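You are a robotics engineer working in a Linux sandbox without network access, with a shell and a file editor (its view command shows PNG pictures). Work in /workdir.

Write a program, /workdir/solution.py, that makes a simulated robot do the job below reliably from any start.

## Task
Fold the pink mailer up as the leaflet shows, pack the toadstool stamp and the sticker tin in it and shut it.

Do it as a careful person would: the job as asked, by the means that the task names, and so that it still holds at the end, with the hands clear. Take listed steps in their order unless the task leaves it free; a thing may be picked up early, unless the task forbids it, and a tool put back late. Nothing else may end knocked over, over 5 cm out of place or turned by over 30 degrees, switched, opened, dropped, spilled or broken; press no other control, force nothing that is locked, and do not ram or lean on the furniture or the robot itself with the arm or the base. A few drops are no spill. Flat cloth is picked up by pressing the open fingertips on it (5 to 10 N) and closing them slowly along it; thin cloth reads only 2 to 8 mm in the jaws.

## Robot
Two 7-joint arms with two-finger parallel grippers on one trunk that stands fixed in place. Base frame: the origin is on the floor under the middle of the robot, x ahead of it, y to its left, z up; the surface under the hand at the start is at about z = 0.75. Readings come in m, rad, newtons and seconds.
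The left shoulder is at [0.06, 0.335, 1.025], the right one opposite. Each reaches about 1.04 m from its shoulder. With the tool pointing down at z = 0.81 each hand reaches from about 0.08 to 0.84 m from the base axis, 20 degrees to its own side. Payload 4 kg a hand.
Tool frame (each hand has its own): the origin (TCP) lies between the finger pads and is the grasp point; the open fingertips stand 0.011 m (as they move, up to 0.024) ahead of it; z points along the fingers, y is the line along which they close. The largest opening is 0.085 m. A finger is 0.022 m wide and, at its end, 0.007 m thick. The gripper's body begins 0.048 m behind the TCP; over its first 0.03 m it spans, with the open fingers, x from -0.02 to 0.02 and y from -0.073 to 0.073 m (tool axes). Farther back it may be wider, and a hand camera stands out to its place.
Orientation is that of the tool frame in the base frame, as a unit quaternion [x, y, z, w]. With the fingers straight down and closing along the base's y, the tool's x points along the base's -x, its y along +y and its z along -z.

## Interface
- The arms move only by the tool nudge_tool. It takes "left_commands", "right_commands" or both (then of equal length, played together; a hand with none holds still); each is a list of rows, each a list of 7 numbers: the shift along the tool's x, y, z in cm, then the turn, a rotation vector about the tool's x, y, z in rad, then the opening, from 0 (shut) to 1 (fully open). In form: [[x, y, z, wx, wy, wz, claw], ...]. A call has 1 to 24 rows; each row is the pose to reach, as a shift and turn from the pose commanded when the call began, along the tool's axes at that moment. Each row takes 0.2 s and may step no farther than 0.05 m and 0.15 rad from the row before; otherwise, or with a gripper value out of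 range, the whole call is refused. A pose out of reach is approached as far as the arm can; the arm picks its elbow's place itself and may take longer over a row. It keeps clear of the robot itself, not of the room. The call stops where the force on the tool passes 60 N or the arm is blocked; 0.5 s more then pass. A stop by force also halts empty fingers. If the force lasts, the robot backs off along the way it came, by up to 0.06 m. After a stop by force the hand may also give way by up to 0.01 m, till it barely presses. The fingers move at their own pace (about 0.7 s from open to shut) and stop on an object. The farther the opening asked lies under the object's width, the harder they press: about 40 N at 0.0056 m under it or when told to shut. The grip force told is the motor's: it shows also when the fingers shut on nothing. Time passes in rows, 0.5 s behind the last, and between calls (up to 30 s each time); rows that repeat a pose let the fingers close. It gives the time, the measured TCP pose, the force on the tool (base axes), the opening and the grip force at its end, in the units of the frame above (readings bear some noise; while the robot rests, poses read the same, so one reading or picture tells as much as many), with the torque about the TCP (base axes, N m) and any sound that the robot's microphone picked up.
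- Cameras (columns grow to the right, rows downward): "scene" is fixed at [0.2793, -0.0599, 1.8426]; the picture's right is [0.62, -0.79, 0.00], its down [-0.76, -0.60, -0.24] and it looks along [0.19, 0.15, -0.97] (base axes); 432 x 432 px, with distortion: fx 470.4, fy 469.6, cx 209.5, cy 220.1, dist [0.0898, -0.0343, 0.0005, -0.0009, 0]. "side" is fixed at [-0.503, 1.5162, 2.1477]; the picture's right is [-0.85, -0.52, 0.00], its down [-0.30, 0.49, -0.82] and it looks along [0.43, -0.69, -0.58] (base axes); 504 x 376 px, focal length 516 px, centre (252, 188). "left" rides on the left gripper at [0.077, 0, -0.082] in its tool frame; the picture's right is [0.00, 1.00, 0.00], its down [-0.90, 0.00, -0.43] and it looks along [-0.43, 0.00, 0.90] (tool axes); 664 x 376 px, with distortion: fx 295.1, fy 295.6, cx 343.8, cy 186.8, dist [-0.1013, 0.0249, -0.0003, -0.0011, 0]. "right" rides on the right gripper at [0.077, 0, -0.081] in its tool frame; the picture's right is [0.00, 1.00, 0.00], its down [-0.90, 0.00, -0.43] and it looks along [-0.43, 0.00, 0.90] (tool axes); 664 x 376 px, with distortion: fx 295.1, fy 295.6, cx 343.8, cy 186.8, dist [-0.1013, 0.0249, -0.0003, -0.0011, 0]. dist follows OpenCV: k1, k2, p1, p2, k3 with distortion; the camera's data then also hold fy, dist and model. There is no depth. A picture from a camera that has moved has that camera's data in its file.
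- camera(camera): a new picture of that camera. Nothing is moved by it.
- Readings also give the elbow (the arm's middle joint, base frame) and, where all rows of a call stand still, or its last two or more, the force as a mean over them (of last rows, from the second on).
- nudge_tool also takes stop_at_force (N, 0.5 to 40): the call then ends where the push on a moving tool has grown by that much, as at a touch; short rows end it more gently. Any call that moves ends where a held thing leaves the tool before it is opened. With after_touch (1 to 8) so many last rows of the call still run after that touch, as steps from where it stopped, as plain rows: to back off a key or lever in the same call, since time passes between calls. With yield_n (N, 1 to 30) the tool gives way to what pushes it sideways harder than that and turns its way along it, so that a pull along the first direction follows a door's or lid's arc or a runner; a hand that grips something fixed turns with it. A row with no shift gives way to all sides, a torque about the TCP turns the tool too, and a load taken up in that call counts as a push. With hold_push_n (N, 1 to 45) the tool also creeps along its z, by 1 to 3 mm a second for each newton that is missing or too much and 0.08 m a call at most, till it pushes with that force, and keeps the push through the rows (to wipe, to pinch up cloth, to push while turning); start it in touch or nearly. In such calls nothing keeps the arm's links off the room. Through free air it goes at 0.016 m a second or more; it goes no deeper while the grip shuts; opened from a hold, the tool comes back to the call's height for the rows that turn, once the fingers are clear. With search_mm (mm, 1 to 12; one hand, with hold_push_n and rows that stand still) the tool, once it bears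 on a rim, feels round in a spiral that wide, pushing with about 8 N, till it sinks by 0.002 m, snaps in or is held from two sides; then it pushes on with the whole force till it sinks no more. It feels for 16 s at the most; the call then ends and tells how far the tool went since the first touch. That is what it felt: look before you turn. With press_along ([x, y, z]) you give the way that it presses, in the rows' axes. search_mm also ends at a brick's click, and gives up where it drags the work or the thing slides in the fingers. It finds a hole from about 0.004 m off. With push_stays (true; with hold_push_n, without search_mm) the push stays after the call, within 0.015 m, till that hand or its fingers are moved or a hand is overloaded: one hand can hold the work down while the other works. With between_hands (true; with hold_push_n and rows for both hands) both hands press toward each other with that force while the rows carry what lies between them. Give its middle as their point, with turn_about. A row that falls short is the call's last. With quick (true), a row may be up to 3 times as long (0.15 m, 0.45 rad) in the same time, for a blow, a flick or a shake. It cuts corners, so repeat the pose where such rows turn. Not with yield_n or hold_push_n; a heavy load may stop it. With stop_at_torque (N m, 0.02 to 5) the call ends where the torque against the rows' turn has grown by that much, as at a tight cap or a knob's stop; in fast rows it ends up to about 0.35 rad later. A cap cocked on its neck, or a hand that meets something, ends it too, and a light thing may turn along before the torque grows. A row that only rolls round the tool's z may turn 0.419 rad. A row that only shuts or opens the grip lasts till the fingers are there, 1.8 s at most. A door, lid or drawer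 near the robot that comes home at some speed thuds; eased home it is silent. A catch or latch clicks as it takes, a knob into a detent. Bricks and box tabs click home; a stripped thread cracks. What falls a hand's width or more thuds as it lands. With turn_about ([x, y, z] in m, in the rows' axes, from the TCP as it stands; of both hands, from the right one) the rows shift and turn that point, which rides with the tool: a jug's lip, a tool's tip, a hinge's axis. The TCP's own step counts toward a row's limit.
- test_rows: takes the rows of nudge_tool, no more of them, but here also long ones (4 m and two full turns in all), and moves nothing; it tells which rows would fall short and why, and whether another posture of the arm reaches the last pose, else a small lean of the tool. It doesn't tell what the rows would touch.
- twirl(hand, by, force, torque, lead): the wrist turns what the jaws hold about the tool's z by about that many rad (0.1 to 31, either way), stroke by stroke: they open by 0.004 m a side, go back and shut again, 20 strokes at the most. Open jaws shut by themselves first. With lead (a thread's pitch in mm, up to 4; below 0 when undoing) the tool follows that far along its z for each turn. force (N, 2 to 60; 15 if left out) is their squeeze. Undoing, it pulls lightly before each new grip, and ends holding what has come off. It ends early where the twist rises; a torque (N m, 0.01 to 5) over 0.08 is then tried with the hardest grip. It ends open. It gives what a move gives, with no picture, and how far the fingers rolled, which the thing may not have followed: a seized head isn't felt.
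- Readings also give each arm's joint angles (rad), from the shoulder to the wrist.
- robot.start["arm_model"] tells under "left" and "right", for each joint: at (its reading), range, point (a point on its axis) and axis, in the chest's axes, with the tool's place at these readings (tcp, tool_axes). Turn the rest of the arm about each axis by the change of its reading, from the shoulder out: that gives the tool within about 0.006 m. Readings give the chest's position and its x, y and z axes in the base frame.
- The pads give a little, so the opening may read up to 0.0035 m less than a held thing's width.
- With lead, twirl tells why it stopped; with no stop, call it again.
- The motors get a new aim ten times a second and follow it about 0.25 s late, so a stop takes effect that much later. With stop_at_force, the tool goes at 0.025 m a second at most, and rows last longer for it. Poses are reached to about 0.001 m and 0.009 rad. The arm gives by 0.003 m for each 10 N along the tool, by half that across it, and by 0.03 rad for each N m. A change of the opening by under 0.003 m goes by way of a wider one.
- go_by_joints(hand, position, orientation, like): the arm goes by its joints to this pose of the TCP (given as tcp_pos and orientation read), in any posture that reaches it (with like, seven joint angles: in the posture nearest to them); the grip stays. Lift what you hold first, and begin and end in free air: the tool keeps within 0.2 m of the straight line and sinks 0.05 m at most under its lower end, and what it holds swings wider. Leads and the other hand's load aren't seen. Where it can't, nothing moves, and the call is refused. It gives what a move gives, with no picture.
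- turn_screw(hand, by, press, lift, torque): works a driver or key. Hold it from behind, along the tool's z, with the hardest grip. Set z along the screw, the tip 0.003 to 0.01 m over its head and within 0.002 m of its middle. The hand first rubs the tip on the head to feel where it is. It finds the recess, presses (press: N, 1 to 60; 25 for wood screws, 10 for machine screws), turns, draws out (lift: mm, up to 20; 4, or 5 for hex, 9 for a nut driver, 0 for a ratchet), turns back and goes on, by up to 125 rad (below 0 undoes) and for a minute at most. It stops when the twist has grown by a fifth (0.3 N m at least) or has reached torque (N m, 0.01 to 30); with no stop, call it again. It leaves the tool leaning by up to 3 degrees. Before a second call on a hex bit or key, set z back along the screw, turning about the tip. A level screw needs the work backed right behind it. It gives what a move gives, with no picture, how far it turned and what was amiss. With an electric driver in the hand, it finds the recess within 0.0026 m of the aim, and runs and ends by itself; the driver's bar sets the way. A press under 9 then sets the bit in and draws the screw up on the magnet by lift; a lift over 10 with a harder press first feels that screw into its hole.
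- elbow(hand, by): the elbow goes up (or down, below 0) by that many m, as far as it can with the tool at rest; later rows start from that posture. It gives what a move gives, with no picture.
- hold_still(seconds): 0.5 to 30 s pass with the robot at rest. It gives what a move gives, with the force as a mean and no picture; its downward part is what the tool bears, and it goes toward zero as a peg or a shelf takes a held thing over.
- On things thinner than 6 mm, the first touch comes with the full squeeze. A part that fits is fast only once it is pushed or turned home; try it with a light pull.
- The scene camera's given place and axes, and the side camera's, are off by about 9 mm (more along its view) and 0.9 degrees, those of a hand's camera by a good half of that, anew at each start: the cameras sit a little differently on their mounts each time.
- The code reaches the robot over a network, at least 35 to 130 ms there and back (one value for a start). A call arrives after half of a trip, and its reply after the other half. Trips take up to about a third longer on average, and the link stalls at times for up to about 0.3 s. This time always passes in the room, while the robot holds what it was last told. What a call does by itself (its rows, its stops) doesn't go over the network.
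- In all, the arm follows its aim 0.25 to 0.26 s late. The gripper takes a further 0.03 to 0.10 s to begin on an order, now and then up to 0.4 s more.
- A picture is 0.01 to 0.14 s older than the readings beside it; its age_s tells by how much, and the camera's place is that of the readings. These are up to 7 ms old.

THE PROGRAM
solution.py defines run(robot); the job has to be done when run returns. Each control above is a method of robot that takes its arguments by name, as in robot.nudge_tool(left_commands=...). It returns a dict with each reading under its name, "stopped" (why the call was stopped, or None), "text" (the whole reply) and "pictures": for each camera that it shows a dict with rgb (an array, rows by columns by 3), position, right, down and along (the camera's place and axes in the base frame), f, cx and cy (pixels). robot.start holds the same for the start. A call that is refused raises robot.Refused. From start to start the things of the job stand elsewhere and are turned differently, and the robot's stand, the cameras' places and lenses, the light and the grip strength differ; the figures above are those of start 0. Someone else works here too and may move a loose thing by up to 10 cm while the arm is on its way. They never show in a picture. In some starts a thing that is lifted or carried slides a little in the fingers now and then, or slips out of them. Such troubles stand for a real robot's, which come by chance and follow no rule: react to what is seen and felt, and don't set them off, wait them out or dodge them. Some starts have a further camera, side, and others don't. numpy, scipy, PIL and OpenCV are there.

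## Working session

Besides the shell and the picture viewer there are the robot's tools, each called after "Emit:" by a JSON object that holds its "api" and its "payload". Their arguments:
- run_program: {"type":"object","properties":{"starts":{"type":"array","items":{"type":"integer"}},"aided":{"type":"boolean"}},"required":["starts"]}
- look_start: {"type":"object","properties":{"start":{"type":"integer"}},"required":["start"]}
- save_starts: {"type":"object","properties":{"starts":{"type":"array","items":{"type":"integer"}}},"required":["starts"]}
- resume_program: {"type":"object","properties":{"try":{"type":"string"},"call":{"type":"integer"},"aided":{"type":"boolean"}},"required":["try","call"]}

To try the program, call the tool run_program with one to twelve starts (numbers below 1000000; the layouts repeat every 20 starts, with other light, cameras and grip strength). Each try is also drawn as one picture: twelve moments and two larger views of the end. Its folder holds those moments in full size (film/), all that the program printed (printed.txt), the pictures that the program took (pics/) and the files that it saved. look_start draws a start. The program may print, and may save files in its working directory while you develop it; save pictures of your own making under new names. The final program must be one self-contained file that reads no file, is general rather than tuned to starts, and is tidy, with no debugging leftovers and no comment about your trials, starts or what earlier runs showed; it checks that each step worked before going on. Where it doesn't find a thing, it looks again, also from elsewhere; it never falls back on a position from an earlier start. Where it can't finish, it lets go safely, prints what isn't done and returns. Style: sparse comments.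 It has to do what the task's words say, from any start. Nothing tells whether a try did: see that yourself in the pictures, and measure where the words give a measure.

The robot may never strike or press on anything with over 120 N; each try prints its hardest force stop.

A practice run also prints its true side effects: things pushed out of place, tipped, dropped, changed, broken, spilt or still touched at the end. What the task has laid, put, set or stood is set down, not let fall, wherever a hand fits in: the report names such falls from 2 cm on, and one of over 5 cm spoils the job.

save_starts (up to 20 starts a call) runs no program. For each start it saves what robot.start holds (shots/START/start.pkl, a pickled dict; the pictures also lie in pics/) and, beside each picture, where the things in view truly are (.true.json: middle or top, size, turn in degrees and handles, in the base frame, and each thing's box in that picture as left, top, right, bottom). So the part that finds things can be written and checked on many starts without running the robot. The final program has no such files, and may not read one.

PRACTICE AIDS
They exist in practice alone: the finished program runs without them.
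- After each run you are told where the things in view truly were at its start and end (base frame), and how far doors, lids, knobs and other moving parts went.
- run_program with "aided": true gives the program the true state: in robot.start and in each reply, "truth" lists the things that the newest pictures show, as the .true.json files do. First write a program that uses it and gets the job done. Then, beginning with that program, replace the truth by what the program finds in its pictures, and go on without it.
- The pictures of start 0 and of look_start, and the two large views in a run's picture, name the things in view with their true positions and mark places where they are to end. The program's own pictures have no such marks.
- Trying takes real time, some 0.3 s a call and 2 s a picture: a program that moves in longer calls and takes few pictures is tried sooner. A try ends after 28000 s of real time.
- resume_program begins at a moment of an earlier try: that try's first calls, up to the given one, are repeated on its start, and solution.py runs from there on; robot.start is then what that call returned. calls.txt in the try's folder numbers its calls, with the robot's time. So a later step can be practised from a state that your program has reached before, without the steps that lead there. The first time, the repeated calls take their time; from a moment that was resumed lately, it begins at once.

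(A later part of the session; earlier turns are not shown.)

```bash
cd /workdir; cat steps.py
```

```text
LOOKING = Pose((235, 10, 245), (17, 12, 162))


def stand_by(arms, x, y):
    """Both hands go up beside the place, from where their cameras see it."""
    arms.frame = Frame(np.clip(x, 0.42, 0.54), np.clip(y, -0.02, 0.08))
    arms.move_both({s: [arms.aimed(s).moved(w=max(0, 170 - arms.aimed(s).tip[2]) / 2), LOOKING] for s in NAME},
                   step=42, turn=8)
    for s in NAME:
        arms.straighten(s)


def withdraw(arms):
    """Sets down what the fingers hold, loosens them and draws them straight back."""
    paths = {}
    for s in NAME:
        if arms.width(s) > max(arms.opening[s] + 5, 34) and arms.opening[s] > 25:
            with suppress(Failed):
                arms.move(s, arms.aimed(s).at_height(3), stop_at_force=6)
        pose = arms.measured(s)
        if pose.tip[2] < 225:
            pose = pose.moved(along=-2, opening=min(pose.opening + 14, FULL_OPENING))
            paths[s] = [pose] * 4 + [pose.moved(along=-np.clip(150 - pose.tip[2], 60, 110))]
    if paths:
        arms.move_both(paths, step=15)


def slide_flat(arms, goal):
    """Squeezes the flat blank between two fingertips on opposite edges and slides it."""
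    def fingers(edges, off, w=-0.5):
        return {s: Pose(at + outward * (11 + off) + w * W, (0, 0, azimuth))
                for s, (at, outward, azimuth) in edges.items()}

    def stretch(edges):
        return max(np.linalg.norm(arms.from_pose(s, pose)[0] - arms.linkage[s].points[1])
                   for s, pose in fingers(edges, 12).items())

    lid_side = RIGHT if goal.turn < 0 else LEFT
    across = {s: (vec(134.5, 79, 0), U, 90) for s in NAME}
    lengthwise = {lid_side: (vec(15, TUCK_END, 0), V, 180), -lid_side: (vec(25, -LID_HINGE, 0), -V, 0)}
    edges = lengthwise if abs(arms.frame.turn) > 50 else min(across, lengthwise, key=stretch)
    arms.approach(fingers(edges, 12, 12), 50)
    squeeze = fingers(edges, -3.5)
    arms.move_both({s: [fingers(edges, 12)[s], squeeze[s]] for s in NAME}, step=4, rest=2); rep(arms, 1, 'squeeze'); rep(arms, -1, 'squeeze')
    arms.carry(squeeze, goal); rep(arms, 1, 'slid')
    arms.move_both({s: [fingers(edges, 4)[s], fingers(edges, 10)[s], fingers(edges, 10, 50)[s]] for s in NAME})


def slide_standing(arms, s, goal, angle):
    """Slides the mailer by its upright lid."""
    at = BACK_FLAP.point(angle, BACK_FLAP.length - 25)
    grip = Pose(at + vec(25, 0, -3), rot(U, angle - 90) @ attitude(8, 0, 90), FULL_OPENING)
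    arms.approach({s: grip}, 70)
    grip = grip.moved(opening=0)
    arms.move(s, grip, rest=4); rep(arms, s, f'grip {arms.width(s):.1f}')
    arms.carry({s: grip}, goal); rep(arms, s, 'slid')
    arms.move(s, grip.moved(opening=60), rest=3)
    arms.move(s, grip.moved(along=-60, opening=60))


def press(arms, s, pose, force):
    """Presses straight down from a pose that just touches."""
    arms.approach({s: pose.moved(along=-15)}, 95)
    pose = pose.moved(*pose.R[:2, 2] * -force / 4, -1.5 - force / 3)
    arms.move(s, pose, step=5, rest=3)
    for _ in range(3):
        error = arms.force(s) - force * W
        if np.linalg.norm(error[:2]) < 0.1 * force + 0.5 and abs(error[2]) < 0.2 * force:
            break
        pose = pose.moved(*np.clip(error * vec(0.5, 0.5, 0.33), -5, 5))
        arms.move(s, pose, rest=3)
    rep(arms, s, 'held')


def hold(arms, s, u, v, lean, force):
    press(arms, s, Pose((u, v, 0), lean).at_height(CARD), force)


def let_go(arms, s, distance=100.0):
    pose = arms.measured(s)
    pose = Pose(pose.tip + 5 * W, arms.aimed(s).R, arms.opening[s])
    arms.move(s, pose, pose.moved(along=-distance))


def unpinch(arms, s, opening):
    pose = arms.aimed(s).moved(opening=opening)
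    arms.move(s, pose, rest=3)
    arms.move(s, pose.moved(along=-110))


class Flap:
    """Hand poses at a flap that turns up about a crease of the base."""
    GAP = 51.0

    def __init__(self, outward, crease, length, azimuth, lean, push):
        self.n, self.e = outward, np.cross(W, outward)
        self.crease, self.length, self.lean, self.push = crease, length, lean, push
        self.upright = attitude(0, 0, azimuth)

    def point(self, angle, radius, outside=0.0):
        c, s = cs(angle)
        return self.n * (self.crease + radius * c + outside * s) + W * (CARD / 2 + radius * s - outside * c)

    def pose(self, at, lean, margin=0.0, gap=GAP, yaw=0.0, roll=0.0, finger=0):
        """The fingers' side touches `at`, `margin` above their tips."""
        R = rot(self.e, lean) @ rot(W, yaw) @ rot(self.n, roll) @ self.upright
        aside = finger * (gap / 2 + 7) * self.e
        return Pose(at + aside, R, gap, self.upright.T @ (aside - 11 * self.n + margin * W))

    def at_edge(self, radius, yaw, roll):
        return self.pose(self.point(0, radius), 0, yaw=yaw, roll=roll, finger=np.sign(yaw)).at_height(-0.8)

    def sweep(self, way, gap=GAP):
        """Poses along (angle, radius, lean) marks; the fingers push the edge first, later the face."""
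        way = np.array(way, float)
        poses = []
        for angle in np.linspace(way[0, 0], way[-1, 0], int(abs(way[-1, 0] - way[0, 0]) / 6) + 2):
            radius, lean = (np.interp(angle, way[:, 0], way[:, i]) for i in (1, 2))
            if angle + lean < 90:
                poses.append(self.pose(self.point(angle, self.length, CARD / 2), lean, self.length - radius, gap))
            else:
                poses.append(self.pose(self.point(angle, radius, CARD / 2), lean, 0, gap))
        return poses


BACK_FLAP = Flap(V, HALF_DEPTH, TUCK_END - HALF_DEPTH, 180, 35, 4.0)
FRONT_FLAP = Flap(-V, HALF_DEPTH, WALL, 180, 32, 8.0)
SIDE_FLAP = Flap(U, HALF_WIDTH, INNER_END - HALF_WIDTH, 90, 35, 4.0)


def raise_flap(arms, s, flap, upright):
    """One fingertip raises the flat flap's edge by friction, then the other gets under it and stands it up."""
    length = flap.length
    start = flap.at_edge(length + 7, 4, 0)
    arms.move(s, start.moved(w=100), start.moved(w=15))
    arms.move(s, start, step=4, rest=2)
    radius = length - flap.push * 0.6
    for _ in range(4):
        arms.move(s, flap.at_edge(radius, 4, 0), step=3, rest=3); rep(arms, s, f'in {length - radius:.1f}')
        missing = flap.push - arms.force(s) @ flap.n
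        if abs(missing) < 0.2 * flap.push:
            break
        radius -= missing * 0.6
    give = (flap.push - missing) * 0.6
    arms.move(s, *[flap.at_edge(radius - roll / 15, 4, roll) for roll in np.linspace(1, 7.5, 7)],
              *[flap.at_edge(radius - 0.5, yaw, 7.5) for yaw in (2, 0, -2, -4)], rest=2); rep(arms, s, 'yaw')
    path = []
    for height in np.arange(9.5, 23, 1.5):
        level = min(1, (height - 8) / 6)
        lean = min(flap.lean, 2.6 * (height - 8))
        edge = flap.point(np.degrees(np.arcsin(height / length)), radius + give * lean / 70)
        path.append(flap.pose(edge, lean, 8, yaw=4 * (level - 1), roll=7.5 * (1 - level), finger=-1))
    arms.move(s, *path, rest=2); rep(arms, s, 'ramp')
    angles = np.linspace(np.degrees(np.arcsin(25 / length)), 45, int(length / 20) + 4)
    path = flap.sweep([(23, length - 18, flap.lean), (50, length - 20, flap.lean), (upright, length - 20, 25)])
    arms.move(s, *[flap.pose(flap.point(a, length - 2), flap.lean, 8 + a / 5) for a in angles], *path[5:], rest=2); rep(arms, s, 'up')
    arms.move(s, *path[::-1], path[0].moved(*flap.n * 10), path[0].moved(*flap.n * 10 + 50 * W))


def start_wall(arms, s, e):
    if e == BACK:
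        hold(arms, -s, 10, -20, (15, -20, 40), 25)
    else:
        hold(arms, -s, 18, -3, (33, 0, 90), 32)
    raise_flap(arms, s, BACK_FLAP if e == BACK else FRONT_FLAP, 95)
    let_go(arms, -s)


def overfold_wall(arms, s, e, rest):
    """Folds a wall far inward, so that it springs back to about upright."""
    flap = BACK_FLAP if e == BACK else FRONT_FLAP
    length = flap.length
    if e == BACK:
        hold(arms, -s, 134, -25, (40, 0, 60), 20)
        way = [(rest - 12, length - 22, 30), (100, length - 25, 25), (120, 150, 20), (132, 90, 15), (135, 47, 15)]
    else:
        hold(arms, -s, 112, 25, (40, 0, 95), 34)
        way = [(rest - 15, length - 18, 30), (80, length - 14, 25), (135, 47, 0)]
    path = [pose.moved(u=22 * e) for pose in flap.sweep(way, 0)]
    arms.move(s, path[0].moved(*flap.n * 8, along=-40), path[0].moved(*flap.n * 8))
    arms.move(s, *path, step=18, rest=2); rep(arms, s, '135')
    low = flap.pose(flap.point(146, 50, CARD / 2), 0, gap=0).moved(u=10 if e == BACK else -20)
    for depth in (12, 21, 27):
        arms.move(s, low.moved(w=-depth), step=3, rest=2); rep(arms, s, depth)
        if arms.force(s)[2] > 30:
            break
    back = [pose for pose in path[::-1] if pose.tip @ flap.n < flap.point(60, length) @ flap.n + 11]
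    arms.move(s, *back, back[-1].moved(w=80))
    let_go(arms, -s)


class Corner:
    """Poses of the shut fingers as they swing a flap about an upright crease."""

    def __init__(self, u, v, height, way):
        self.crease, self.height, self.way = vec(u, v, 0), height, np.array(way, float)

    def pose(self, angle, back_off=0.0):
        *lean, radius = (np.interp(angle, self.way[:, 0], column) for column in self.way.T[1:])
        R, (c, s), e = attitude(*lean), cs(angle), np.sign(self.crease[1])
        along, push = vec(c, -e * s, 0), vec(-s, -e * c, 0)
        reach = 11 * abs(R[:, 0] @ push) + 7 * abs(R[:, 1] @ push) + CARD / 2 + back_off
        return Pose(self.crease + radius * along - reach * push, R).at_height(self.height)


# Each mark: the flap's angle, the hand's lean outward and backward, its camera's azimuth, the radius.
EARS = {BACK: Corner(EAR_HINGE, HALF_DEPTH + 2.5, 6, [
            (0, 45, 5, 138, 40), (35, 40, -12, 132, 39), (70, 38, -13, 146, 39), (105, 28, -12, 160, 38),
            (145, 18, -17, 165, 36), (170, 14, -20, 165, 36)]),
        FRONT: Corner(EAR_HINGE, -HALF_DEPTH - 2.5, 6, [
            (0, 5, -18, 175, 39), (45, 18, -16, 175, 39), (90, 24, 0, 165, 39), (135, 12, 9, 155, 38),
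            (170, 4, 8, 170, 36)])}
WING = Corner(WING_HINGE, HALF_DEPTH + 5, 96, [
    (0, 35, 10, 140, 38), (45, 35, -4, 140, 38), (90, 30, -8, 160, 38), (135, 20, -16, 165, 38), (180, 14, -20, 165, 38)])


def swing(arms, s, corner, back_off=28.0):
    start = corner.pose(0, back_off)
    arms.move(s, start.moved(along=-80, w=40), start.moved(along=-25))
    arms.move(s, start, step=8)
    arms.move(s, *map(corner.pose, np.arange(0, corner.way[-1, 0] + 1, 10)), rest=2); rep(arms, s, 'swung')
    arms.move(s, *map(corner.pose, np.arange(160, 69, -15)), corner.pose(70).moved(along=-50, w=50)); rep(arms, s, 'off')


def fold_ears(arms, s, ends):
    hold(arms, -s, 150, -10, (20, 0, 90), 25)
    for e in ends:
        swing(arms, s, EARS[e])
    let_go(arms, -s)


def start_side(arms, s):
    hold(arms, -s, 15, 0, (22, -2, 90), 22)
    raise_flap(arms, s, SIDE_FLAP, 92)
    let_go(arms, -s, 150)


def hold_ear(arms, s, wall):
    """Pinches a back ear and presses it down, which holds the back wall upright."""
    grip = Pose((86, 26, 32), (0, -3, 180), 28)
    arms.approach({s: grip})
    grip = grip.moved(opening=0)
    arms.move(s, grip, rest=4); rep(arms, s, f'ear {arms.width(s):.1f}')
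    crease, turn = vec(0, HALF_DEPTH, CARD / 2), rot(U, np.clip(90 - wall, 0, 20))
    grip = Pose(crease + turn @ (grip.tip - crease), turn @ grip.R)
    arms.move(s, grip, turn=3, rest=2)
    for _ in range(2):
        grip = grip.moved(*np.clip((arms.force(s) - 12 * W) * vec(0.5, 0.5, 0.4), -5, 5))
        arms.move(s, grip, rest=3); rep(arms, s, 'pressed')


def hold_wall(arms, s, v=-20.0, lean=-10.0):
    """Pinches a finished side wall."""
    grip = Pose((85, v, 32), (0, lean, 180), 36)
    arms.approach({s: grip})
    arms.move(s, grip.moved(opening=0), rest=4)
    arms.move(s, grip.moved(w=-2.5, opening=0), rest=2); rep(arms, s, f'wall {arms.width(s):.1f}')


def right_front_wall(arms, s):
    poke = Pose((40, -60, 42), (0, 0, 150))
    arms.move(s, poke.moved(v=-30, w=70), poke.moved(v=-30))
    arms.move(s, poke, step=8, rest=2); rep(arms, s, 'poke')
    arms.move(s, poke.moved(v=-30), poke.moved(v=-30, w=100))


def roll_side(arms, s, rest):
    """One finger rolls the side over the ears, then the pinch sends its tabs home. Tells if they clicked."""
    def finger(u, w, edge=-7.0):
        return Pose(vec(u, -3, w) + rot(V, 10) @ U * (33 - edge), (10, -3, 180), 66)

    def rolled(angle):
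        c, n = cs(angle)
        return finger(85 - 48 * n + 2 * c, 62 + 48 * c + 2 * n, np.interp(angle, (70, 110), (-7, 0)))

    def pinch(u, opening, w=22):
        return Pose((u, -3, w), (0, -3, 180), opening)

    flap = SIDE_FLAP
    path = [finger(*(flap.point(a, flap.length, CARD / 2) - rot(V, 10) @ W * 16)[::2])
            for a in np.arange(min(rest, 80) - 14, 80, 7)]
    arms.move(s, path[0].moved(u=10, w=70), path[0].moved(u=10))
    arms.move(s, *path, *[finger(*flap.point(a, 108, CARD / 2)[::2]) for a in (84, 92)], rest=2); rep(arms, s, '92')
    arms.sounds = ''
    arms.move(s, *map(rolled, range(12, 145, 12)), rest=2); rep(arms, s, '144')
    for u, opening in ((80, 34), (83, 22), (84, 16), (85, 10), (85, 0)):
        arms.move(s, pinch(u, opening), step=3, rest=3); rep(arms, s, f'shut {arms.width(s):.1f}')
    arms.move(s, pinch(85, 0, 16), step=3, rest=3); rep(arms, s, f'down {arms.width(s):.1f}')
    home = arms.width(s) < 12 and 'click' in arms.sounds
    arms.move(s, pinch(78, 40), step=3, rest=3)
    arms.move(s, pinch(78, 40, 120))
    return home


def above(arms, s, thing, swivel=0.0):
    """The open hand over a thing, ready to close across its width."""
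    u, v, _ = arms.frame.to_local(thing.place.origin)
    azimuth = 120 if thing.round else (s * thing.place.turn + 25) % 180 - 25
    azimuth += swivel if azimuth < 65 else -swivel
    return Pose((s * u, v, 110), (0, 0, azimuth - s * arms.frame.turn), thing.width + 28)


def pick(arms, s, thing):
    grip = above(arms, s, thing).moved(w=-106)
    arms.move(s, grip.moved(w=106), grip.moved(w=24), step=15)
    arms.move(s, grip, stop_at_force=8)
    grip = grip.moved(opening=thing.width - 10)
    arms.move(s, grip, rest=4); rep(arms, s, f'picked {arms.width(s):.1f}')
    if abs(arms.width(s) - thing.width) > 4:
        raise Failed(f'the {thing.name} is not in the fingers')
    arms.move(s, grip.moved(w=12), step=6, carrying=True)


def set_down(arms, s, thing, pose):
    arms.move(s, pose, step=3, rest=2, carrying=True); rep(arms, s, 'set')
    if abs(arms.width(s) - thing.width) > 4:
        raise Failed(f'the {thing.name} has slipped')
    arms.move(s, pose.moved(opening=thing.width + 7), rest=3)
    arms.move(s, pose.moved(w=30, opening=thing.width + 7))


def park(arms, s, thing, place):
    u, v, _ = arms.frame.to_local(place.origin)
    held = arms.aimed(s)
    pose = Pose((s * u, v, 3), held.R, held.opening)
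    arms.move(s, pose.moved(w=13), step=20, carrying=True)
    set_down(arms, s, thing, pose)


def put_inside(arms, s, thing, u):
    """Carries the thing low to the mailer's side, then over the wall."""
    held = arms.aimed(s)
    down = Pose((s * u, 0, 3 + CARD), rot(U, 6) @ attitude(0, 0, 180), held.opening)
    beside = Pose((180, -2, 16), (0, 0, 180), held.opening)
    arms.move(s, beside, beside.moved(w=66), down.moved(w=76), down.moved(w=12), step=20, carrying=True)
    set_down(arms, s, thing, down)
    arms.move(s, arms.aimed(s).moved(w=70))


def push_aside(arms, s, thing, goal):
    """Moves a thing in the mailer toward this hand's side of it."""
    u, v, _ = arms.frame.to_local(thing.place.origin)
    start, end = (Pose((at, np.clip(v, -12, 6), 8), (0, -6, 180)) for at in (s * u - 42, goal - thing.width / 2 - 7))
    arms.approach({s: start.moved(w=20)})
    arms.move(s, start, stop_at_force=8)
    arms.move(s, end, step=8, rest=1); rep(arms, s, 'pushed')
    arms.move(s, end.moved(u=-8), end.moved(u=-8, w=100))


def fold_wing(arms, s):
    hold_wall(arms, -s)
    swing(arms, s, WING, 24)
    unpinch(arms, -s, 36)


def crease_tuck(arms, s):
    """Pinches the tuck flap and turns it about its crease."""
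    def grip(angle, opening=0.0):
        crease, turn = BACK_FLAP.point(88 - angle / 20, TUCK_HINGE - HALF_DEPTH), rot(U, angle - 2)
        return Pose(crease + turn @ vec(12, 0, 22), turn @ attitude(36, 0, 90), opening)

    hold_wall(arms, -s)
    arms.move(s, grip(0, 50).moved(along=-80), grip(0, 50))
    arms.move(s, grip(0), rest=4); rep(arms, s, f'tuck {arms.width(s):.1f}')
    arms.move(s, *map(grip, range(6, 85, 6)), rest=2); rep(arms, s, 84)
    arms.move(s, *map(grip, range(78, 41, -6)), grip(42, 30), rest=3)
    arms.move(s, grip(42, 30).moved(along=-80))
    unpinch(arms, -s, 36)


def on_lid(angle, radius):
    return vec(15, HALF_DEPTH, WALL + CARD / 2) + rot(U, angle) @ vec(0, CARD / 2, radius)


def lid_hand(at, lean, gap):
    return Pose(at, rot(U, -lean) @ attitude(35, 0, 90), gap, (-11, 0, 0))


def astride(lid, tuck, lean, radius):
    """One fingertip on the tuck's face, the other on the lid's; the hand leans back by `lean`."""
    out, across = rot(U, lid) @ V, rot(U, -lean) @ V
    edge = on_lid(lid, TUCK_HINGE - LID_HINGE)
    on_tuck = edge - out * CARD / 2 + rot(U, lid + tuck) @ vec(0, CARD / 2, radius)
    gap = (edge - on_tuck) @ out / (across @ out)
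    return lid_hand(on_tuck + across * gap / 2, lean, gap)


def shut_lid(arms, s, lid):
    """Pinches the tuck flap inward, lowers it behind the front wall and presses the lid home."""
    marks = np.array([(-2, 45, 15, 46), (0, 75, 15, 45), (2, 106, 14, 42), (25, 108, -2, 38), (48, 110, -16, 34),
                      (60, 110, -25, 32), (72, 108, -30, 27)], float)
    if lid > 8:
        lid = min(lid, 45)
        marks = np.vstack([marks[:3] + (lid - 2, 0, -0.65 * lid, 0), marks[marks[:, 0] > lid + 2]])
    press(arms, -s, Pose((93, -15, WALL + 3.5), (14, 0, -90)), 18)
    start = astride(*marks[0] - (0, 15, 0, 2)).moved(v=8, opening=44)
    arms.move(s, start.moved(along=-70), start)
    arms.move(s, *[astride(*(a + t * (b - a))) for a, b in zip(marks, marks[1:]) for t in (0, 0.25, 0.5, 0.75)],
              astride(*marks[-1]), rest=2); rep(arms, s, 'in')
    pressing = [lid_hand(on_lid(angle, 72) - rot(U, -lean) @ V * 40, lean, 80)
                for angle, lean in ((73, -28), (80, -20), (88, -12))]
    arms.move(s, pressing[0], step=5, rest=2); rep(arms, s, 'let')
    arms.move(s, *pressing[1:], step=5, rest=2); rep(arms, s, '88')
    top = Pose(on_lid(90, 90), (20, 0, 90), 0, (-11, 0, 0))
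    arms.move(s, pressing[-1].moved(w=50), top.moved(w=50), top.moved(w=25))
    arms.move(s, top.moved(w=-4), step=4, rest=3); rep(arms, s, 'home')
    arms.move(s, top.moved(w=80))
    let_go(arms, -s)
```

```bash
cd /workdir; cat job.py; cat dbg.py; cat mk.sh; cat dev.py
```

```text
WORK_PLACE = Frame(0.52, 0.07)
CLEARED = {RIGHT: (0.32, 0.37), LEFT: (0.385, 0.42)}
SURVEY = Pose((150, 0, 270), (8, 0, 90)), Pose((200, 0, 250), (14, -4, 15))


class Job:
    def __init__(self, robot):
        self.robot = robot
        self.eyes = Eyes(robot)
        self.arms = Arms(robot, Frame(0.45, 0.02), self.watch)
        self.place = WORK_PLACE
        self.loose = [STAMP, TIN]

    def angle(self, *name):
        return self.eyes.angles.get(name if len(name) > 1 else name[0], 0.0)

    def watch(self):
        if self.eyes.mailer_moved():
            raise Failed('the mailer has been moved')

    def look_round(self, found):
        """Looks again from elsewhere until something is found, and tells if it is."""
        arms = self.arms
        if found():
            return True
        arms.frame = Frame(0.48, 0.04)
        for pose in SURVEY:
            arms.move_both({s: [pose] for s in NAME}, step=42, turn=8)
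            self.eyes.look()
            if success := found():
                break
        stand_by(arms, 0.48, 0.04)
        arms.frame = self.eyes.frame
        return success

    def look(self, expected={}, near=None):
        near = near or self.eyes.frame
        stand_by(self.arms, *near.origin[:2])
        self.eyes.look()
        if not self.look_round(lambda: self.eyes.follow(near, expected)):
            raise Failed('the mailer cannot be made out')
        self.arms.frame = self.eyes.frame
        show(self)

    def find(self, thing):
        if not self.look_round(lambda: self.eyes.spot(thing, self.eyes.views)):
            raise Failed(f'the {thing.name} is not to be seen')
        return self.eyes.frame.to_local(thing.place.origin)

    def survey(self):
        """Finds the flat blank and trues the cameras on it."""
        arms, eyes = self.arms, self.eyes
        for _ in range(3):
            stand_by(arms, 0.45, 0.02)
            eyes.look()
            if not self.look_round(eyes.find_blank):
                continue
            views = eyes.views
            x, y, _ = eyes.frame.to_world((0, 50, 0))
            arms.frame = Frame(np.clip(x, 0.46, 0.52), np.clip(y, 0, 0.08))
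            for pose in SURVEY:
                arms.move_both({s: [pose] for s in NAME}, step=42, turn=8)
                views = views + eyes.take(*NAME.values())
            if eyes.calibrate(views):
                for thing in self.loose:
                    eyes.spot(thing, views)
                return self.look()
        raise Failed('the flat blank is not to be seen')

    def achieve(self, what, done, step, expected={}, tries=3, near=None, prepare=True):
        """Repeats a step until a look shows that it has worked."""
        for attempt in range(tries + 1):
            if done():
                return
            if attempt == tries:
                raise Failed(f'could not {what}')
            if prepare:
                self.prepare()
            print('>', what)
            try:
                step()
            except Failed as trouble:
                print(f'trouble when trying to {what}: {trouble}')
                withdraw(self.arms)
            self.look(expected, near)

    def in_place(self):
        frame = self.eyes.frame
        return np.linalg.norm(frame.origin - self.place.origin) < 0.025 and abs(frame.turn - self.place.turn) < 12

    def free_place(self, thing):
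        """Where to put a thing that lies in the way of the folding; None if it does not."""
        x, y, _ = thing.place.origin
        s = RIGHT if y < self.eyes.frame.origin[1] else LEFT
        edge = np.clip(0.3 - s * self.eyes.frame.to_world((0, 50, 0))[1], *CLEARED[s])
        if -s * y < edge:
            return Frame(np.clip(x, 0.43, 0.55), -s * (edge + 0.035))

    def prepare(self):
        """Clears the table round the mailer and slides it to where the hands work on it."""
        for thing in self.loose:
            def clear():
                if not self.eyes.spot(thing, self.eyes.views) and not thing.place:
                    self.find(thing)
                return not self.free_place(thing)
            self.achieve(f'move the {thing.name} out of the way', clear, lambda: self.put_away(thing), tries=5, prepare=False)
        wall = self.angle('wall', BACK)
        if wall < 8:
            slide = lambda: slide_flat(self.arms, self.place)
        elif wall > 65 and self.angle('tuck') < 15:
            slide = lambda: slide_standing(self.arms, RIGHT if self.eyes.frame.turn < 0 else LEFT, self.place, wall)
        else:
            return
        self.achieve('slide the mailer within reach', self.in_place, slide, near=self.place, prepare=False)

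    def take(self, thing):
        """Looks at the thing from right above, or from other sides if it glares, and picks it up."""
        arms = self.arms
        s = RIGHT if thing.place.origin[1] < self.eyes.frame.origin[1] else LEFT
        for swivel, higher in ((0, 0), (70, 20), (35, 110)):
            arms.move(s, above(arms, s, thing, swivel).moved(w=higher), step=42, turn=8)
            if self.eyes.spot(thing, self.eyes.take(NAME[s])):
                pick(arms, s, thing)
                return s
        thing.place = None
        raise Failed(f'the {thing.name} is not where it was')

    def put_away(self, thing):
        s = self.take(thing)
        place = self.free_place(thing) or thing.place
        park(self.arms, s, thing, place)
        thing.place = place

    def fold_walls(self):
        arms = self.arms
        s = RIGHT if self.eyes.frame.turn < 0 else LEFT
        for e, label, hand, self.place in ((BACK, 'back', s, Frame(0.41, 0.05 * s, -54 * s)), (FRONT, 'front', RIGHT, WORK_PLACE)):
            self.achieve(f'lift the {label} wall', lambda: self.angle('wall', e) > 25,
                         lambda: start_wall(arms, hand, e), {('wall', e): 43}, tries=4)
            self.achieve(f'stand the {label} wall up', lambda: self.angle('wall', e) > 75,
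                         lambda: overfold_wall(arms, hand, e, self.angle('wall', e)), {('wall', e): 84, **{('ear', s, e): -15 for s in NAME}})

    def fold_ears(self):
        for s in NAME:
            def open_ears():
                return [e for e in (BACK, FRONT) if self.angle('ear', s, e) < 70]
            self.achieve(f'fold the {NAME[s]} ears in', lambda: not open_ears(),
                         lambda: fold_ears(self.arms, s, open_ears()), {('ear', s, e): 89 for e in (BACK, FRONT)})

    def fold_sides(self):
        arms = self.arms
        for s in NAME:
            self.achieve(f'lift the {NAME[s]} outer wall', lambda: self.angle('outer', s) > 22,
                         lambda: start_side(arms, s), {('outer', s): 42}, tries=4)
        clicked = set()

        def roll(s):
            if clicked:
                hold_wall(arms, -s, 0, -4)
            else:
                hold_ear(arms, -s, self.angle('wall', BACK))
                right_front_wall(arms, s)
            if roll_side(arms, s, self.angle('outer', s)):
                clicked.add(s)
            unpinch(arms, -s, 36 if -s in clicked else 24)

        for s in NAME:
            self.achieve(f'click the {NAME[s]} inner wall home', lambda: s in clicked and self.angle('outer', s) > 80,
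                         lambda: roll(s), {('outer', s): 90, ('top', s): 82, ('inner', s): 98, ('wall', BACK): 89, ('wall', FRONT): 86})

    def pack(self):
        """The stamp goes in first and is pushed to the left, which leaves room for the fingers round the tin."""
        def inside(thing):
            u, v, _ = self.find(thing)
            return abs(u) < 70 and abs(v) < 40

        self.loose = []
        self.achieve('pack the stamp', lambda: inside(STAMP),
                     lambda: put_inside(self.arms, self.take(STAMP), STAMP, -14), tries=5)
        self.achieve('make room for the tin', lambda: self.find(STAMP)[0] < -38,
                     lambda: push_aside(self.arms, LEFT, STAMP, 44))
        self.achieve('pack the tin', lambda: inside(TIN),
                     lambda: put_inside(self.arms, self.take(TIN), TIN, 18), tries=5)

    def shut(self):
        arms = self.arms
        for s in NAME:
            self.achieve(f'fold the {NAME[s]} wing', lambda: self.angle('wing', s) > 80,
                         lambda: fold_wing(arms, s), {('wing', s): 91})
        self.achieve('crease the tuck flap', lambda: self.angle('tuck') > 30, lambda: crease_tuck(arms, RIGHT), {'tuck': 44})
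        self.achieve('shut the lid', lambda: self.angle('lid') > 85, lambda: shut_lid(arms, RIGHT, self.angle('lid')),
                     {'lid': 91, 'tuck': 89})


def run(robot):
    job = Job(robot)
    stages = [(job.survey, 'find the mailer'), (job.fold_walls, 'fold the front and back walls'),
              (job.fold_ears, 'fold the ears'), (job.fold_sides, 'fold the side walls'),
              (job.pack, 'pack the stamp and the tin'), (job.shut, 'shut the lid')]
    for i, (stage, _) in enumerate(stages):
        try:
            stage()
        except (Failed, robot.Refused) as trouble:
            print(f'Stopped: {trouble}. Not done: ' + ', '.join(words for _, words in stages[i:]) + '.')
            with suppress(Failed, robot.Refused):
                withdraw(job.arms)
            return
    print('The mailer is folded, packed and shut.')

np.set_printoptions(precision=2, suppress=True, linewidth=160)
KNOWN = ('stopped', 'text', 'time', 'tcp_pos', 'orientation', '_force', 'torque', 'grip_width', 'joint angles', 'elbow', 'chest', 'truth', 'pictures', 'joints allow', 'mean force')
def note(a):
    for k, v in a.reading.items():
        if not any(x in k for x in KNOWN) and v != 'row 1': print('  !!', k[:30], str(v)[:150])
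    if a.reading['stopped']: print('  STOP', a.reading['stopped'][:120])
def truth(r):
    return {t['name'].replace('pink mailer ', ''): t for t in r.get('truth', [])}
def angles(r):
    T = truth(r); m = T.get('pink mailer')
    return (f"{m['centre'][0]*1000:.0f},{m['centre'][1]*1000:.0f} {m['yaw']+90:.0f} t{m['tilt']} " if m else '') + ' '.join(f"{''.join(w[0] for w in k.split())}={t['now']:.0f}" for k, t in sorted(T.items()) if 'now' in t and abs(t['now']) > 0.9)
def true_frame(r):
    T = truth(r); m = T['pink mailer']; yaw = m['yaw'] + 90
    d = [vec(*T['right ' + k]['centre']) - T['left ' + k]['centre'] for k in ('inner wall', 'outer wall', 'wall top', 'back ear', 'front ear', 'lid wing')
         if 'right ' + k in T and 'left ' + k in T and abs(T['right ' + k]['now'] - T['left ' + k]['now']) < 3]
    if d:
        d = np.sum(d, 0); y = np.degrees(np.arctan2(d[1], d[0])) + 90
        if abs((y - yaw + 180) % 360 - 180) < 1: yaw = yaw + (y - yaw + 180) % 360 - 180
    return Frame(*m["centre"][:2], (yaw + 180) % 360 - 180)
def where(a):
    r = a.robot.camera(camera='scene'); f = true_frame(r)
    print('where', f.origin[:2].round(3).tolist(), round(f.turn, 1), angles(r)); return f
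def rep(a, s, tag, joints=False):
    if tag == 'hold': return
    joints = False
    p = a.measured(s)
    print(tag, NAME[s][0], p.tip.round(1), 'F', a.force(s).round(1), angles(a.reading), *( [np.round(a.reading[NAME[s] + '_joint angles'], 1), a.reading[NAME[s] + '_elbow']] if joints else []))
TRUE_NAMES = {'lid': 'lid', 'tuck flap': 'tuck', 'front wall': ('wall', FRONT), 'back wall': ('wall', BACK)}
for _s, _n in NAME.items():
    TRUE_NAMES.update({_n + ' back ear': ('ear', _s, BACK), _n + ' front ear': ('ear', _s, FRONT), _n + ' lid wing': ('wing', _s),
                       _n + ' outer wall': ('outer', _s), _n + ' wall top': ('top', _s), _n + ' inner wall': ('inner', _s)})
def show(job):
    f = job.eyes.frame
    print(f'SEEN {f.origin[0]*1000:.0f},{f.origin[1]*1000:.0f} {f.turn:.0f}', *[f"{k if isinstance(k, str) else k[0] + ''.join('+' if x > 0 else '-' for x in k[1:])}={v:.0f}" for k, v in job.eyes.angles.items() if abs(v) > 3], f'{job.eyes.agreement(job.eyes.views)[0]:.3f}')
#!/bin/bash
# usage: mk.sh "files" [try call]
cd /workdir
if [ -n "$2" ]; then R="REPLAY = ('$2', $3)"; else R="REPLAY = None"; fi
( cat $1; echo; echo "$R"; cat dev.py ) > solution.py
python3 -m py_compile solution.py


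# ---- development harness ----
import pickle, os, traceback
class Rec:
    def __init__(s, robot):
        s.r = robot; s.Refused = robot.Refused; s.log = []; s.old = []; s.start = robot.start
        if REPLAY:
            d = pickle.load(open(f'/workdir/runs/{REPLAY[0]}/log.pkl', 'rb'))
            s.start = d['start']; s.old = d['log'][:REPLAY[1]]
    def __getattr__(s, name):
        def call(**kw):
            i = len(s.log)
            if i < len(s.old):
                n, k, r = s.old[i]
                if n != name: raise RuntimeError(f'replay mismatch at {i + 1}: {n} vs {name}')
                if i == len(s.old) - 1: MUTE[0] = False
            else:
                try: r = getattr(s.r, name)(**kw)
                except s.Refused as e: r = 'refused: ' + str(e)
            s.log.append((name, kw, r))
            if isinstance(r, str): raise s.Refused(r)
            return r
        return call
MUTE = [bool(REPLAY)]
_print = print
def print(*a, **k):
    if not MUTE[0]: _print(f'[{len(_REC.log)}]', *a, **k)
_run = run
def run(robot):
    global _REC
    _REC = Rec(robot)
    try: _run(_REC)
    except Exception: _print(traceback.format_exc()[-1200:])
    finally: pickle.dump({'start': _REC.start, 'log': _REC.log}, open('log.pkl', 'wb'))
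```

```bash
cd /workdir; cat core.py; cat model.py
```

```text
import re
from contextlib import suppress

import numpy as np
import cv2
from scipy.spatial.transform import Rotation

RIGHT, LEFT = 1, -1
NAME = {RIGHT: 'right', LEFT: 'left'}
FULL_OPENING = 85.4
TABLE = 0.75


class Failed(Exception):
    pass


def vec(*a):
    return np.array(a, float)


def rot(axis, degrees):
    axis = np.asarray(axis, float)
    return Rotation.from_rotvec(axis / np.linalg.norm(axis) * np.radians(degrees)).as_matrix()


def cs(degrees):
    return np.cos(np.radians(degrees)), np.sin(np.radians(degrees))


U, V, W = np.eye(3)


def tip_length(opening):
    """How far the fingertips stand ahead of the TCP (mm)."""
    return np.sqrt(57.5 ** 2 - (37 - (FULL_OPENING - opening) / 2) ** 2) - 33


def attitude(out=0.0, back=0.0, azimuth=90.0):
    """Axes of a right hand leaning to +u and +v, its camera turned from +v toward -u."""
    lean = Rotation.from_rotvec(np.radians([-back, out, 0])).as_matrix()
    return lean @ rot(W, azimuth) @ np.array([V, U, -W]).T


def attitude_angles(R):
    axis = np.cross(W, -R[:, 2])
    size = np.linalg.norm(axis)
    lean = axis * np.arctan2(size, -R[2, 2]) / max(size, 1e-12)
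    x = Rotation.from_rotvec(-lean).apply(R[:, 0].copy())
    azimuth = (np.degrees(np.arctan2(-x[0], x[1])) + 120) % 360 - 120
    return vec(np.degrees(lean[1]), -np.degrees(lean[0]), azimuth)


class Pose:
    """Middle of the fingertips, tool axes and opening of a hand (mm; a left hand is mirrored)."""

    def __init__(self, at, R, opening=0.0, point=(0, 0, 0)):
        self.R = R if np.ndim(R) == 2 else attitude(*R)
        self.tip = np.asarray(at, float) - self.R @ np.asarray(point, float)
        self.opening = opening

    def moved(self, u=0.0, v=0.0, w=0.0, along=0.0, opening=None):
        return Pose(self.tip + vec(u, v, w) + along * self.R[:, 2], self.R,
                    self.opening if opening is None else opening)

    def lowest(self):
        return self.tip[2] - 11 * abs(self.R[2, 0]) - (self.opening / 2 + 7) * abs(self.R[2, 1])

    def at_height(self, w):
        return self.moved(w=w - self.lowest())


class Frame:
    """A place on the table: u to the right, v ahead (the mailer's lid side), w up, in mm."""

    def __init__(self, x, y, turn=0.0):
        self.origin = vec(x, y, TABLE)
        self.turn = turn
        self.R = rot(W, turn - 90)

    def to_world(self, p):
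        return self.origin + np.asarray(p, float) @ self.R.T / 1000

    def to_local(self, p):
        return (np.asarray(p, float) - self.origin) @ self.R * 1000


class Linkage:
    """Predicts where an arm will put its elbow."""

    def __init__(self, model, chest):
        self.zero = vec(*model['at'])
        self.points = np.array(model['point']) + chest
        self.axes = np.array(model['axis']) / np.linalg.norm(model['axis'], axis=1)[:, None]
        self.tool = vec(*model['tcp']) + chest, np.array(model['tool_axes']).T

    def forward(self, joints):
        R, t, points, axes = np.eye(3), np.zeros(3), [], []
        for p, a, r in zip(self.points, self.axes,
                           Rotation.from_rotvec(self.axes * (joints - self.zero)[:, None]).as_matrix()):
            points.append(R @ p + t)
            axes.append(R @ a)
            R, t = R @ r, t + R @ (p - r @ p)
        return R @ self.tool[0] + t, R @ self.tool[1], np.array(points), np.array(axes)

    def elbows(self, joints, rows):
        for p, R, _ in rows:
            for _ in range(3):
                t, now, points, axes = self.forward(joints)
                J = np.vstack([np.cross(axes, t - points).T, axes.T])
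                error = np.r_[p - t, Rotation.from_matrix(R @ now.T).as_rotvec()]
                joints = joints + J.T @ np.linalg.solve(J @ J.T + 1e-5 * np.eye(6), error)
            yield points[3]


class Arms:
    ELBOW_ROOM = {RIGHT: 0.43, LEFT: 0.58}
    POSTURE = [-0.3, 0.65, -0.6, 1.2, 0.05, 1.5, 2.55]

    def __init__(self, robot, frame, watch):
        self.robot = robot
        self.frame = frame
        self.watch = watch
        self.reading = robot.start
        self.sounds = ''
        chest = vec(*robot.start['chest position'])
        self.linkage = {s: Linkage(robot.start['arm_model'][NAME[s]], chest) for s in NAME}
        self.aim = {s: self.tcp(s) for s in NAME}
        self.opening = {s: min(self.width(s), FULL_OPENING) for s in NAME}

    def tcp(self, s):
        return (vec(*self.reading[NAME[s] + '_tcp_pos']),
                Rotation.from_quat(self.reading[NAME[s] + '_orientation']).as_matrix())

    def joints(self, s):
        return vec(*self.reading[NAME[s] + '_joint angles'])

    def width(self, s):
        return self.reading[NAME[s] + '_grip_width'] * 1000

    def force(self, s):
        f = self.reading.get(NAME[s] + '_mean force', self.reading[NAME[s] + '_force'])
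        return vec(*f) @ self.frame.R * vec(s, 1, 1)

    def to_pose(self, s, p, R, opening):
        tip = self.frame.to_local(p + R[:, 2] * tip_length(opening) / 1000) * vec(s, 1, 1)
        return Pose(tip, np.diag([s, 1, 1]) @ self.frame.R.T @ R @ np.diag([1, s, 1]), opening)

    def from_pose(self, s, pose):
        R = self.frame.R @ np.diag([s, 1, 1]) @ pose.R @ np.diag([1, s, 1])
        tip = self.frame.to_world(pose.tip * vec(s, 1, 1))
        return tip - R[:, 2] * tip_length(pose.opening) / 1000, R, pose.opening

    def aimed(self, s):
        return self.to_pose(s, *self.aim[s], self.opening[s])

    def measured(self, s):
        return self.to_pose(s, *self.tcp(s), min(self.width(s), FULL_OPENING))

    def track(self, s, poses, step, turn):
        """Rows of at most `step` mm and `turn` degrees through the poses."""
        def angles(pose):
            return attitude_angles(rot(W, s * self.frame.turn) @ pose.R)

        rows, a = [], self.aimed(s)
        for b in poses:
            ea, eb = angles(a), angles(b)
            n = max(1, int(np.ceil(max(np.linalg.norm(b.tip - a.tip) / step,
                                       np.linalg.norm(eb - ea) / turn) - 1e-6)))
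            for t in np.arange(1, n + 1) / n:
                R = rot(W, -s * self.frame.turn) @ attitude(*(ea + t * (eb - ea)))
                between = Pose(a.tip + t * (b.tip - a.tip), R, a.opening + t * (b.opening - a.opening))
                rows.append(self.from_pose(s, between))
            a = b
        return rows

    def commands(self, s, rows):
        p0, R0 = self.aim[s]
        return [[*map(float, (p - p0) @ R0 * 100), *map(float, Rotation.from_matrix(R0.T @ R).as_rotvec()),
                 float(np.clip(opening / FULL_OPENING, 0, 1))] for p, R, opening in rows]

    def rows_with_room(self, s, rows):
        """How many rows can run before the elbow swings out toward the furniture."""
        elbows = self.linkage[s].elbows(self.joints(s), rows)
        limit = max(self.ELBOW_ROOM[s], -s * self.reading[NAME[s] + '_elbow'][1] + 0.005)
        return next((i for i, elbow in enumerate(elbows) if -s * elbow[1] > limit), len(rows))

    def straighten(self, s):
        """Brings the arm back to its usual posture where it has drifted from it."""
        if np.abs(self.joints(s) - self.POSTURE)[[0, 2, 4]].max() > 0.25:
            p, R = self.aim[s]
            self.reading = self.robot.go_by_joints(hand=NAME[s], position=p.tolist(), like=self.POSTURE,
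                                                   orientation=Rotation.from_matrix(R).as_quat().tolist())
            note(self)

    def play(self, tracks, rest=0, carrying=False, **options):
        n = max(map(len, tracks.values())) + rest
        tracks = {s: t + t[-1:] * (n - len(t)) for s, t in tracks.items()}
        while n:
            m = min(n, 24)
            for s, t in tracks.items():
                for _ in range(3):
                    if self.rows_with_room(s, t[:m]) < min(m, 3) and self.joints(s)[5] > 0.35:
                        self.reading = self.robot.elbow(hand=NAME[s], by=0.02)
                m = max(1, self.rows_with_room(s, t[:m]))
            self.reading = self.robot.nudge_tool(**{NAME[s] + '_commands': self.commands(s, t[:m])
                                                    for s, t in tracks.items()}, **options)
            self.sounds += str(self.reading.get('heard', ''))
            note(self)
            stopped = self.reading['stopped']
            if stopped:
                for s in NAME:
                    tracks.setdefault(s, [(*self.aim[s], self.opening[s])] * n)
                    self.aim[s] = self.tcp(s)
                if carrying or 'left the tool' not in stopped:
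                    raise Failed(stopped)
                m = max(0, int(re.search(r'row (\d+)', stopped).group(1)) - 2)
            elif any('out of reach' in key for key in self.reading):
                self.aim = {s: self.tcp(s) for s in NAME}
                raise Failed('a pose was out of reach')
            else:
                for s, t in tracks.items():
                    self.aim[s], self.opening[s] = t[m - 1][:2], t[m - 1][2]
            n -= m
            tracks = {s: t[m:] for s, t in tracks.items()}

    def move(self, s, *poses, **options):
        self.move_both({s: poses}, **options)

    def move_both(self, paths, step=30.0, turn=7.0, **options):
        self.play({s: self.track(s, poses, step, turn) for s, poses in paths.items()}, **options)

    def approach(self, poses, distance=100.0):
        """Comes down on the mailer, and looks on the way that it is still in its place."""
        for along, step in ((-distance, 30), (0, 11)):
            self.move_both({s: [pose.moved(along=along)] for s, pose in poses.items()}, step=step)
            self.watch()

    def carry(self, poses, goal):
        """Keeps the hands' poses while the frame slides to the goal."""
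        start, tracks = self.frame, {s: [] for s in poses}
        n = int(np.linalg.norm(goal.origin - start.origin) * 70 + abs(goal.turn - start.turn) / 7) + 1
        for t in np.arange(1, n + 1) / n:
            self.frame = Frame(*(start.origin + t * (goal.origin - start.origin))[:2],
                               start.turn + t * (goal.turn - start.turn))
            for s, pose in poses.items():
                tracks[s].append(self.from_pose(s, pose))
        self.play(tracks, rest=2)


# The mailer's blank in mm: the base's middle is the origin, the lid lies toward +v.
CARD = 3.0
HALF_WIDTH, HALF_DEPTH, WALL = 88.3, 53.5, 59.0
EAR_HINGE, WING_HINGE, LID_HINGE, TUCK_HINGE, TUCK_END = 85.3, 77.5, 112.5, 216.0, 268.8
TOP_HINGE, INNER_HINGE, INNER_END = 147.3, 153.8, 213.0
FRONT, BACK = -1, 1


def blank_panels():
    """name: (parent, outward direction, distance of the crease, outline)"""
    def both(half, flip):
        return half + [tuple(np.multiply(p, flip)) for p in half[::-1]]

    notch = [(10.5 * cs(a)[0], 10.5 * cs(a)[1] - LID_HINGE) for a in (0, 36, 72)]
    corner = [(50.3 + 22 * cs(a)[0], TUCK_END - 22 + 22 * cs(a)[1]) for a in (0, 30, 60, 90)]
    ear = [(EAR_HINGE, 57), (131, 57), (134.5, 61), (134.5, 95), (110, 108.8), (EAR_HINGE, 110.7)]
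    wing = [(WING_HINGE, 115), (85, 116), (93, 119.5), (101, 125.5), (109, 133.5), (117, 143.5),
            (127, 159), (127, 191.5), (WING_HINGE, 209)]
    outer = [(HALF_WIDTH, HALF_DEPTH), (93, 55), (TOP_HINGE, 55)]
    inner = [(INNER_HINGE, 50.5), (211.3, 48), (211.3, 38), (213.8, 37), (213.8, 19.5), (211.3, 18.5)]
    panels = {
        'base': (None, W, 0, both([(HALF_WIDTH, -HALF_DEPTH), (HALF_WIDTH, HALF_DEPTH)], (-1, 1))),
        ('wall', FRONT): ('base', -V, HALF_DEPTH, both([(85.4, -HALF_DEPTH), (85.4, -LID_HINGE)] + notch, (-1, 1))),
        ('wall', BACK): ('base', V, HALF_DEPTH, both([(85.4, HALF_DEPTH), (85.4, LID_HINGE)], (-1, 1))),
        'lid': (('wall', BACK), V, LID_HINGE, both([(WING_HINGE, LID_HINGE), (WING_HINGE, TUCK_HINGE)], (-1, 1))),
        'tuck': ('lid', V, TUCK_HINGE, both([(72.3, TUCK_HINGE)] + corner, (-1, 1))),
    }
    for s in (RIGHT, LEFT):
        for e in (FRONT, BACK):
            panels['ear', s, e] = ('wall', e), s * U, EAR_HINGE, np.multiply(ear, (s, e))
        panels['wing', s] = 'lid', s * U, WING_HINGE, np.multiply(wing, (s, 1))
        panels['outer', s] = 'base', s * U, HALF_WIDTH, np.multiply(both(outer, (1, -1)), (s, 1))
        panels['top', s] = (('outer', s), s * U, TOP_HINGE,
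                            np.multiply(both([(TOP_HINGE, 55), (INNER_HINGE, 50.5)], (1, -1)), (s, 1)))
        panels['inner', s] = ('top', s), s * U, INNER_HINGE, np.multiply(both(inner, (1, -1)), (s, 1))
    return {name: (*p[:3], np.c_[p[3], np.full(len(p[3]), CARD / 2)]) for name, p in panels.items()}


PANELS = blank_panels()


def placements(angles):
    """Rotation and shift of each panel for the given crease angles."""
    placed = {'base': (np.eye(3), np.zeros(3))}
    for name, (parent, outward, distance, _) in PANELS.items():
        if parent:
            R, t = placed[parent]
            if angles.get(name):
                turn = rot(np.cross(outward, W), angles[name])
                crease = outward * distance + W * CARD / 2
                R, t = R @ turn, t + R @ (crease - turn @ crease)
            placed[name] = R, t
    return placed
```

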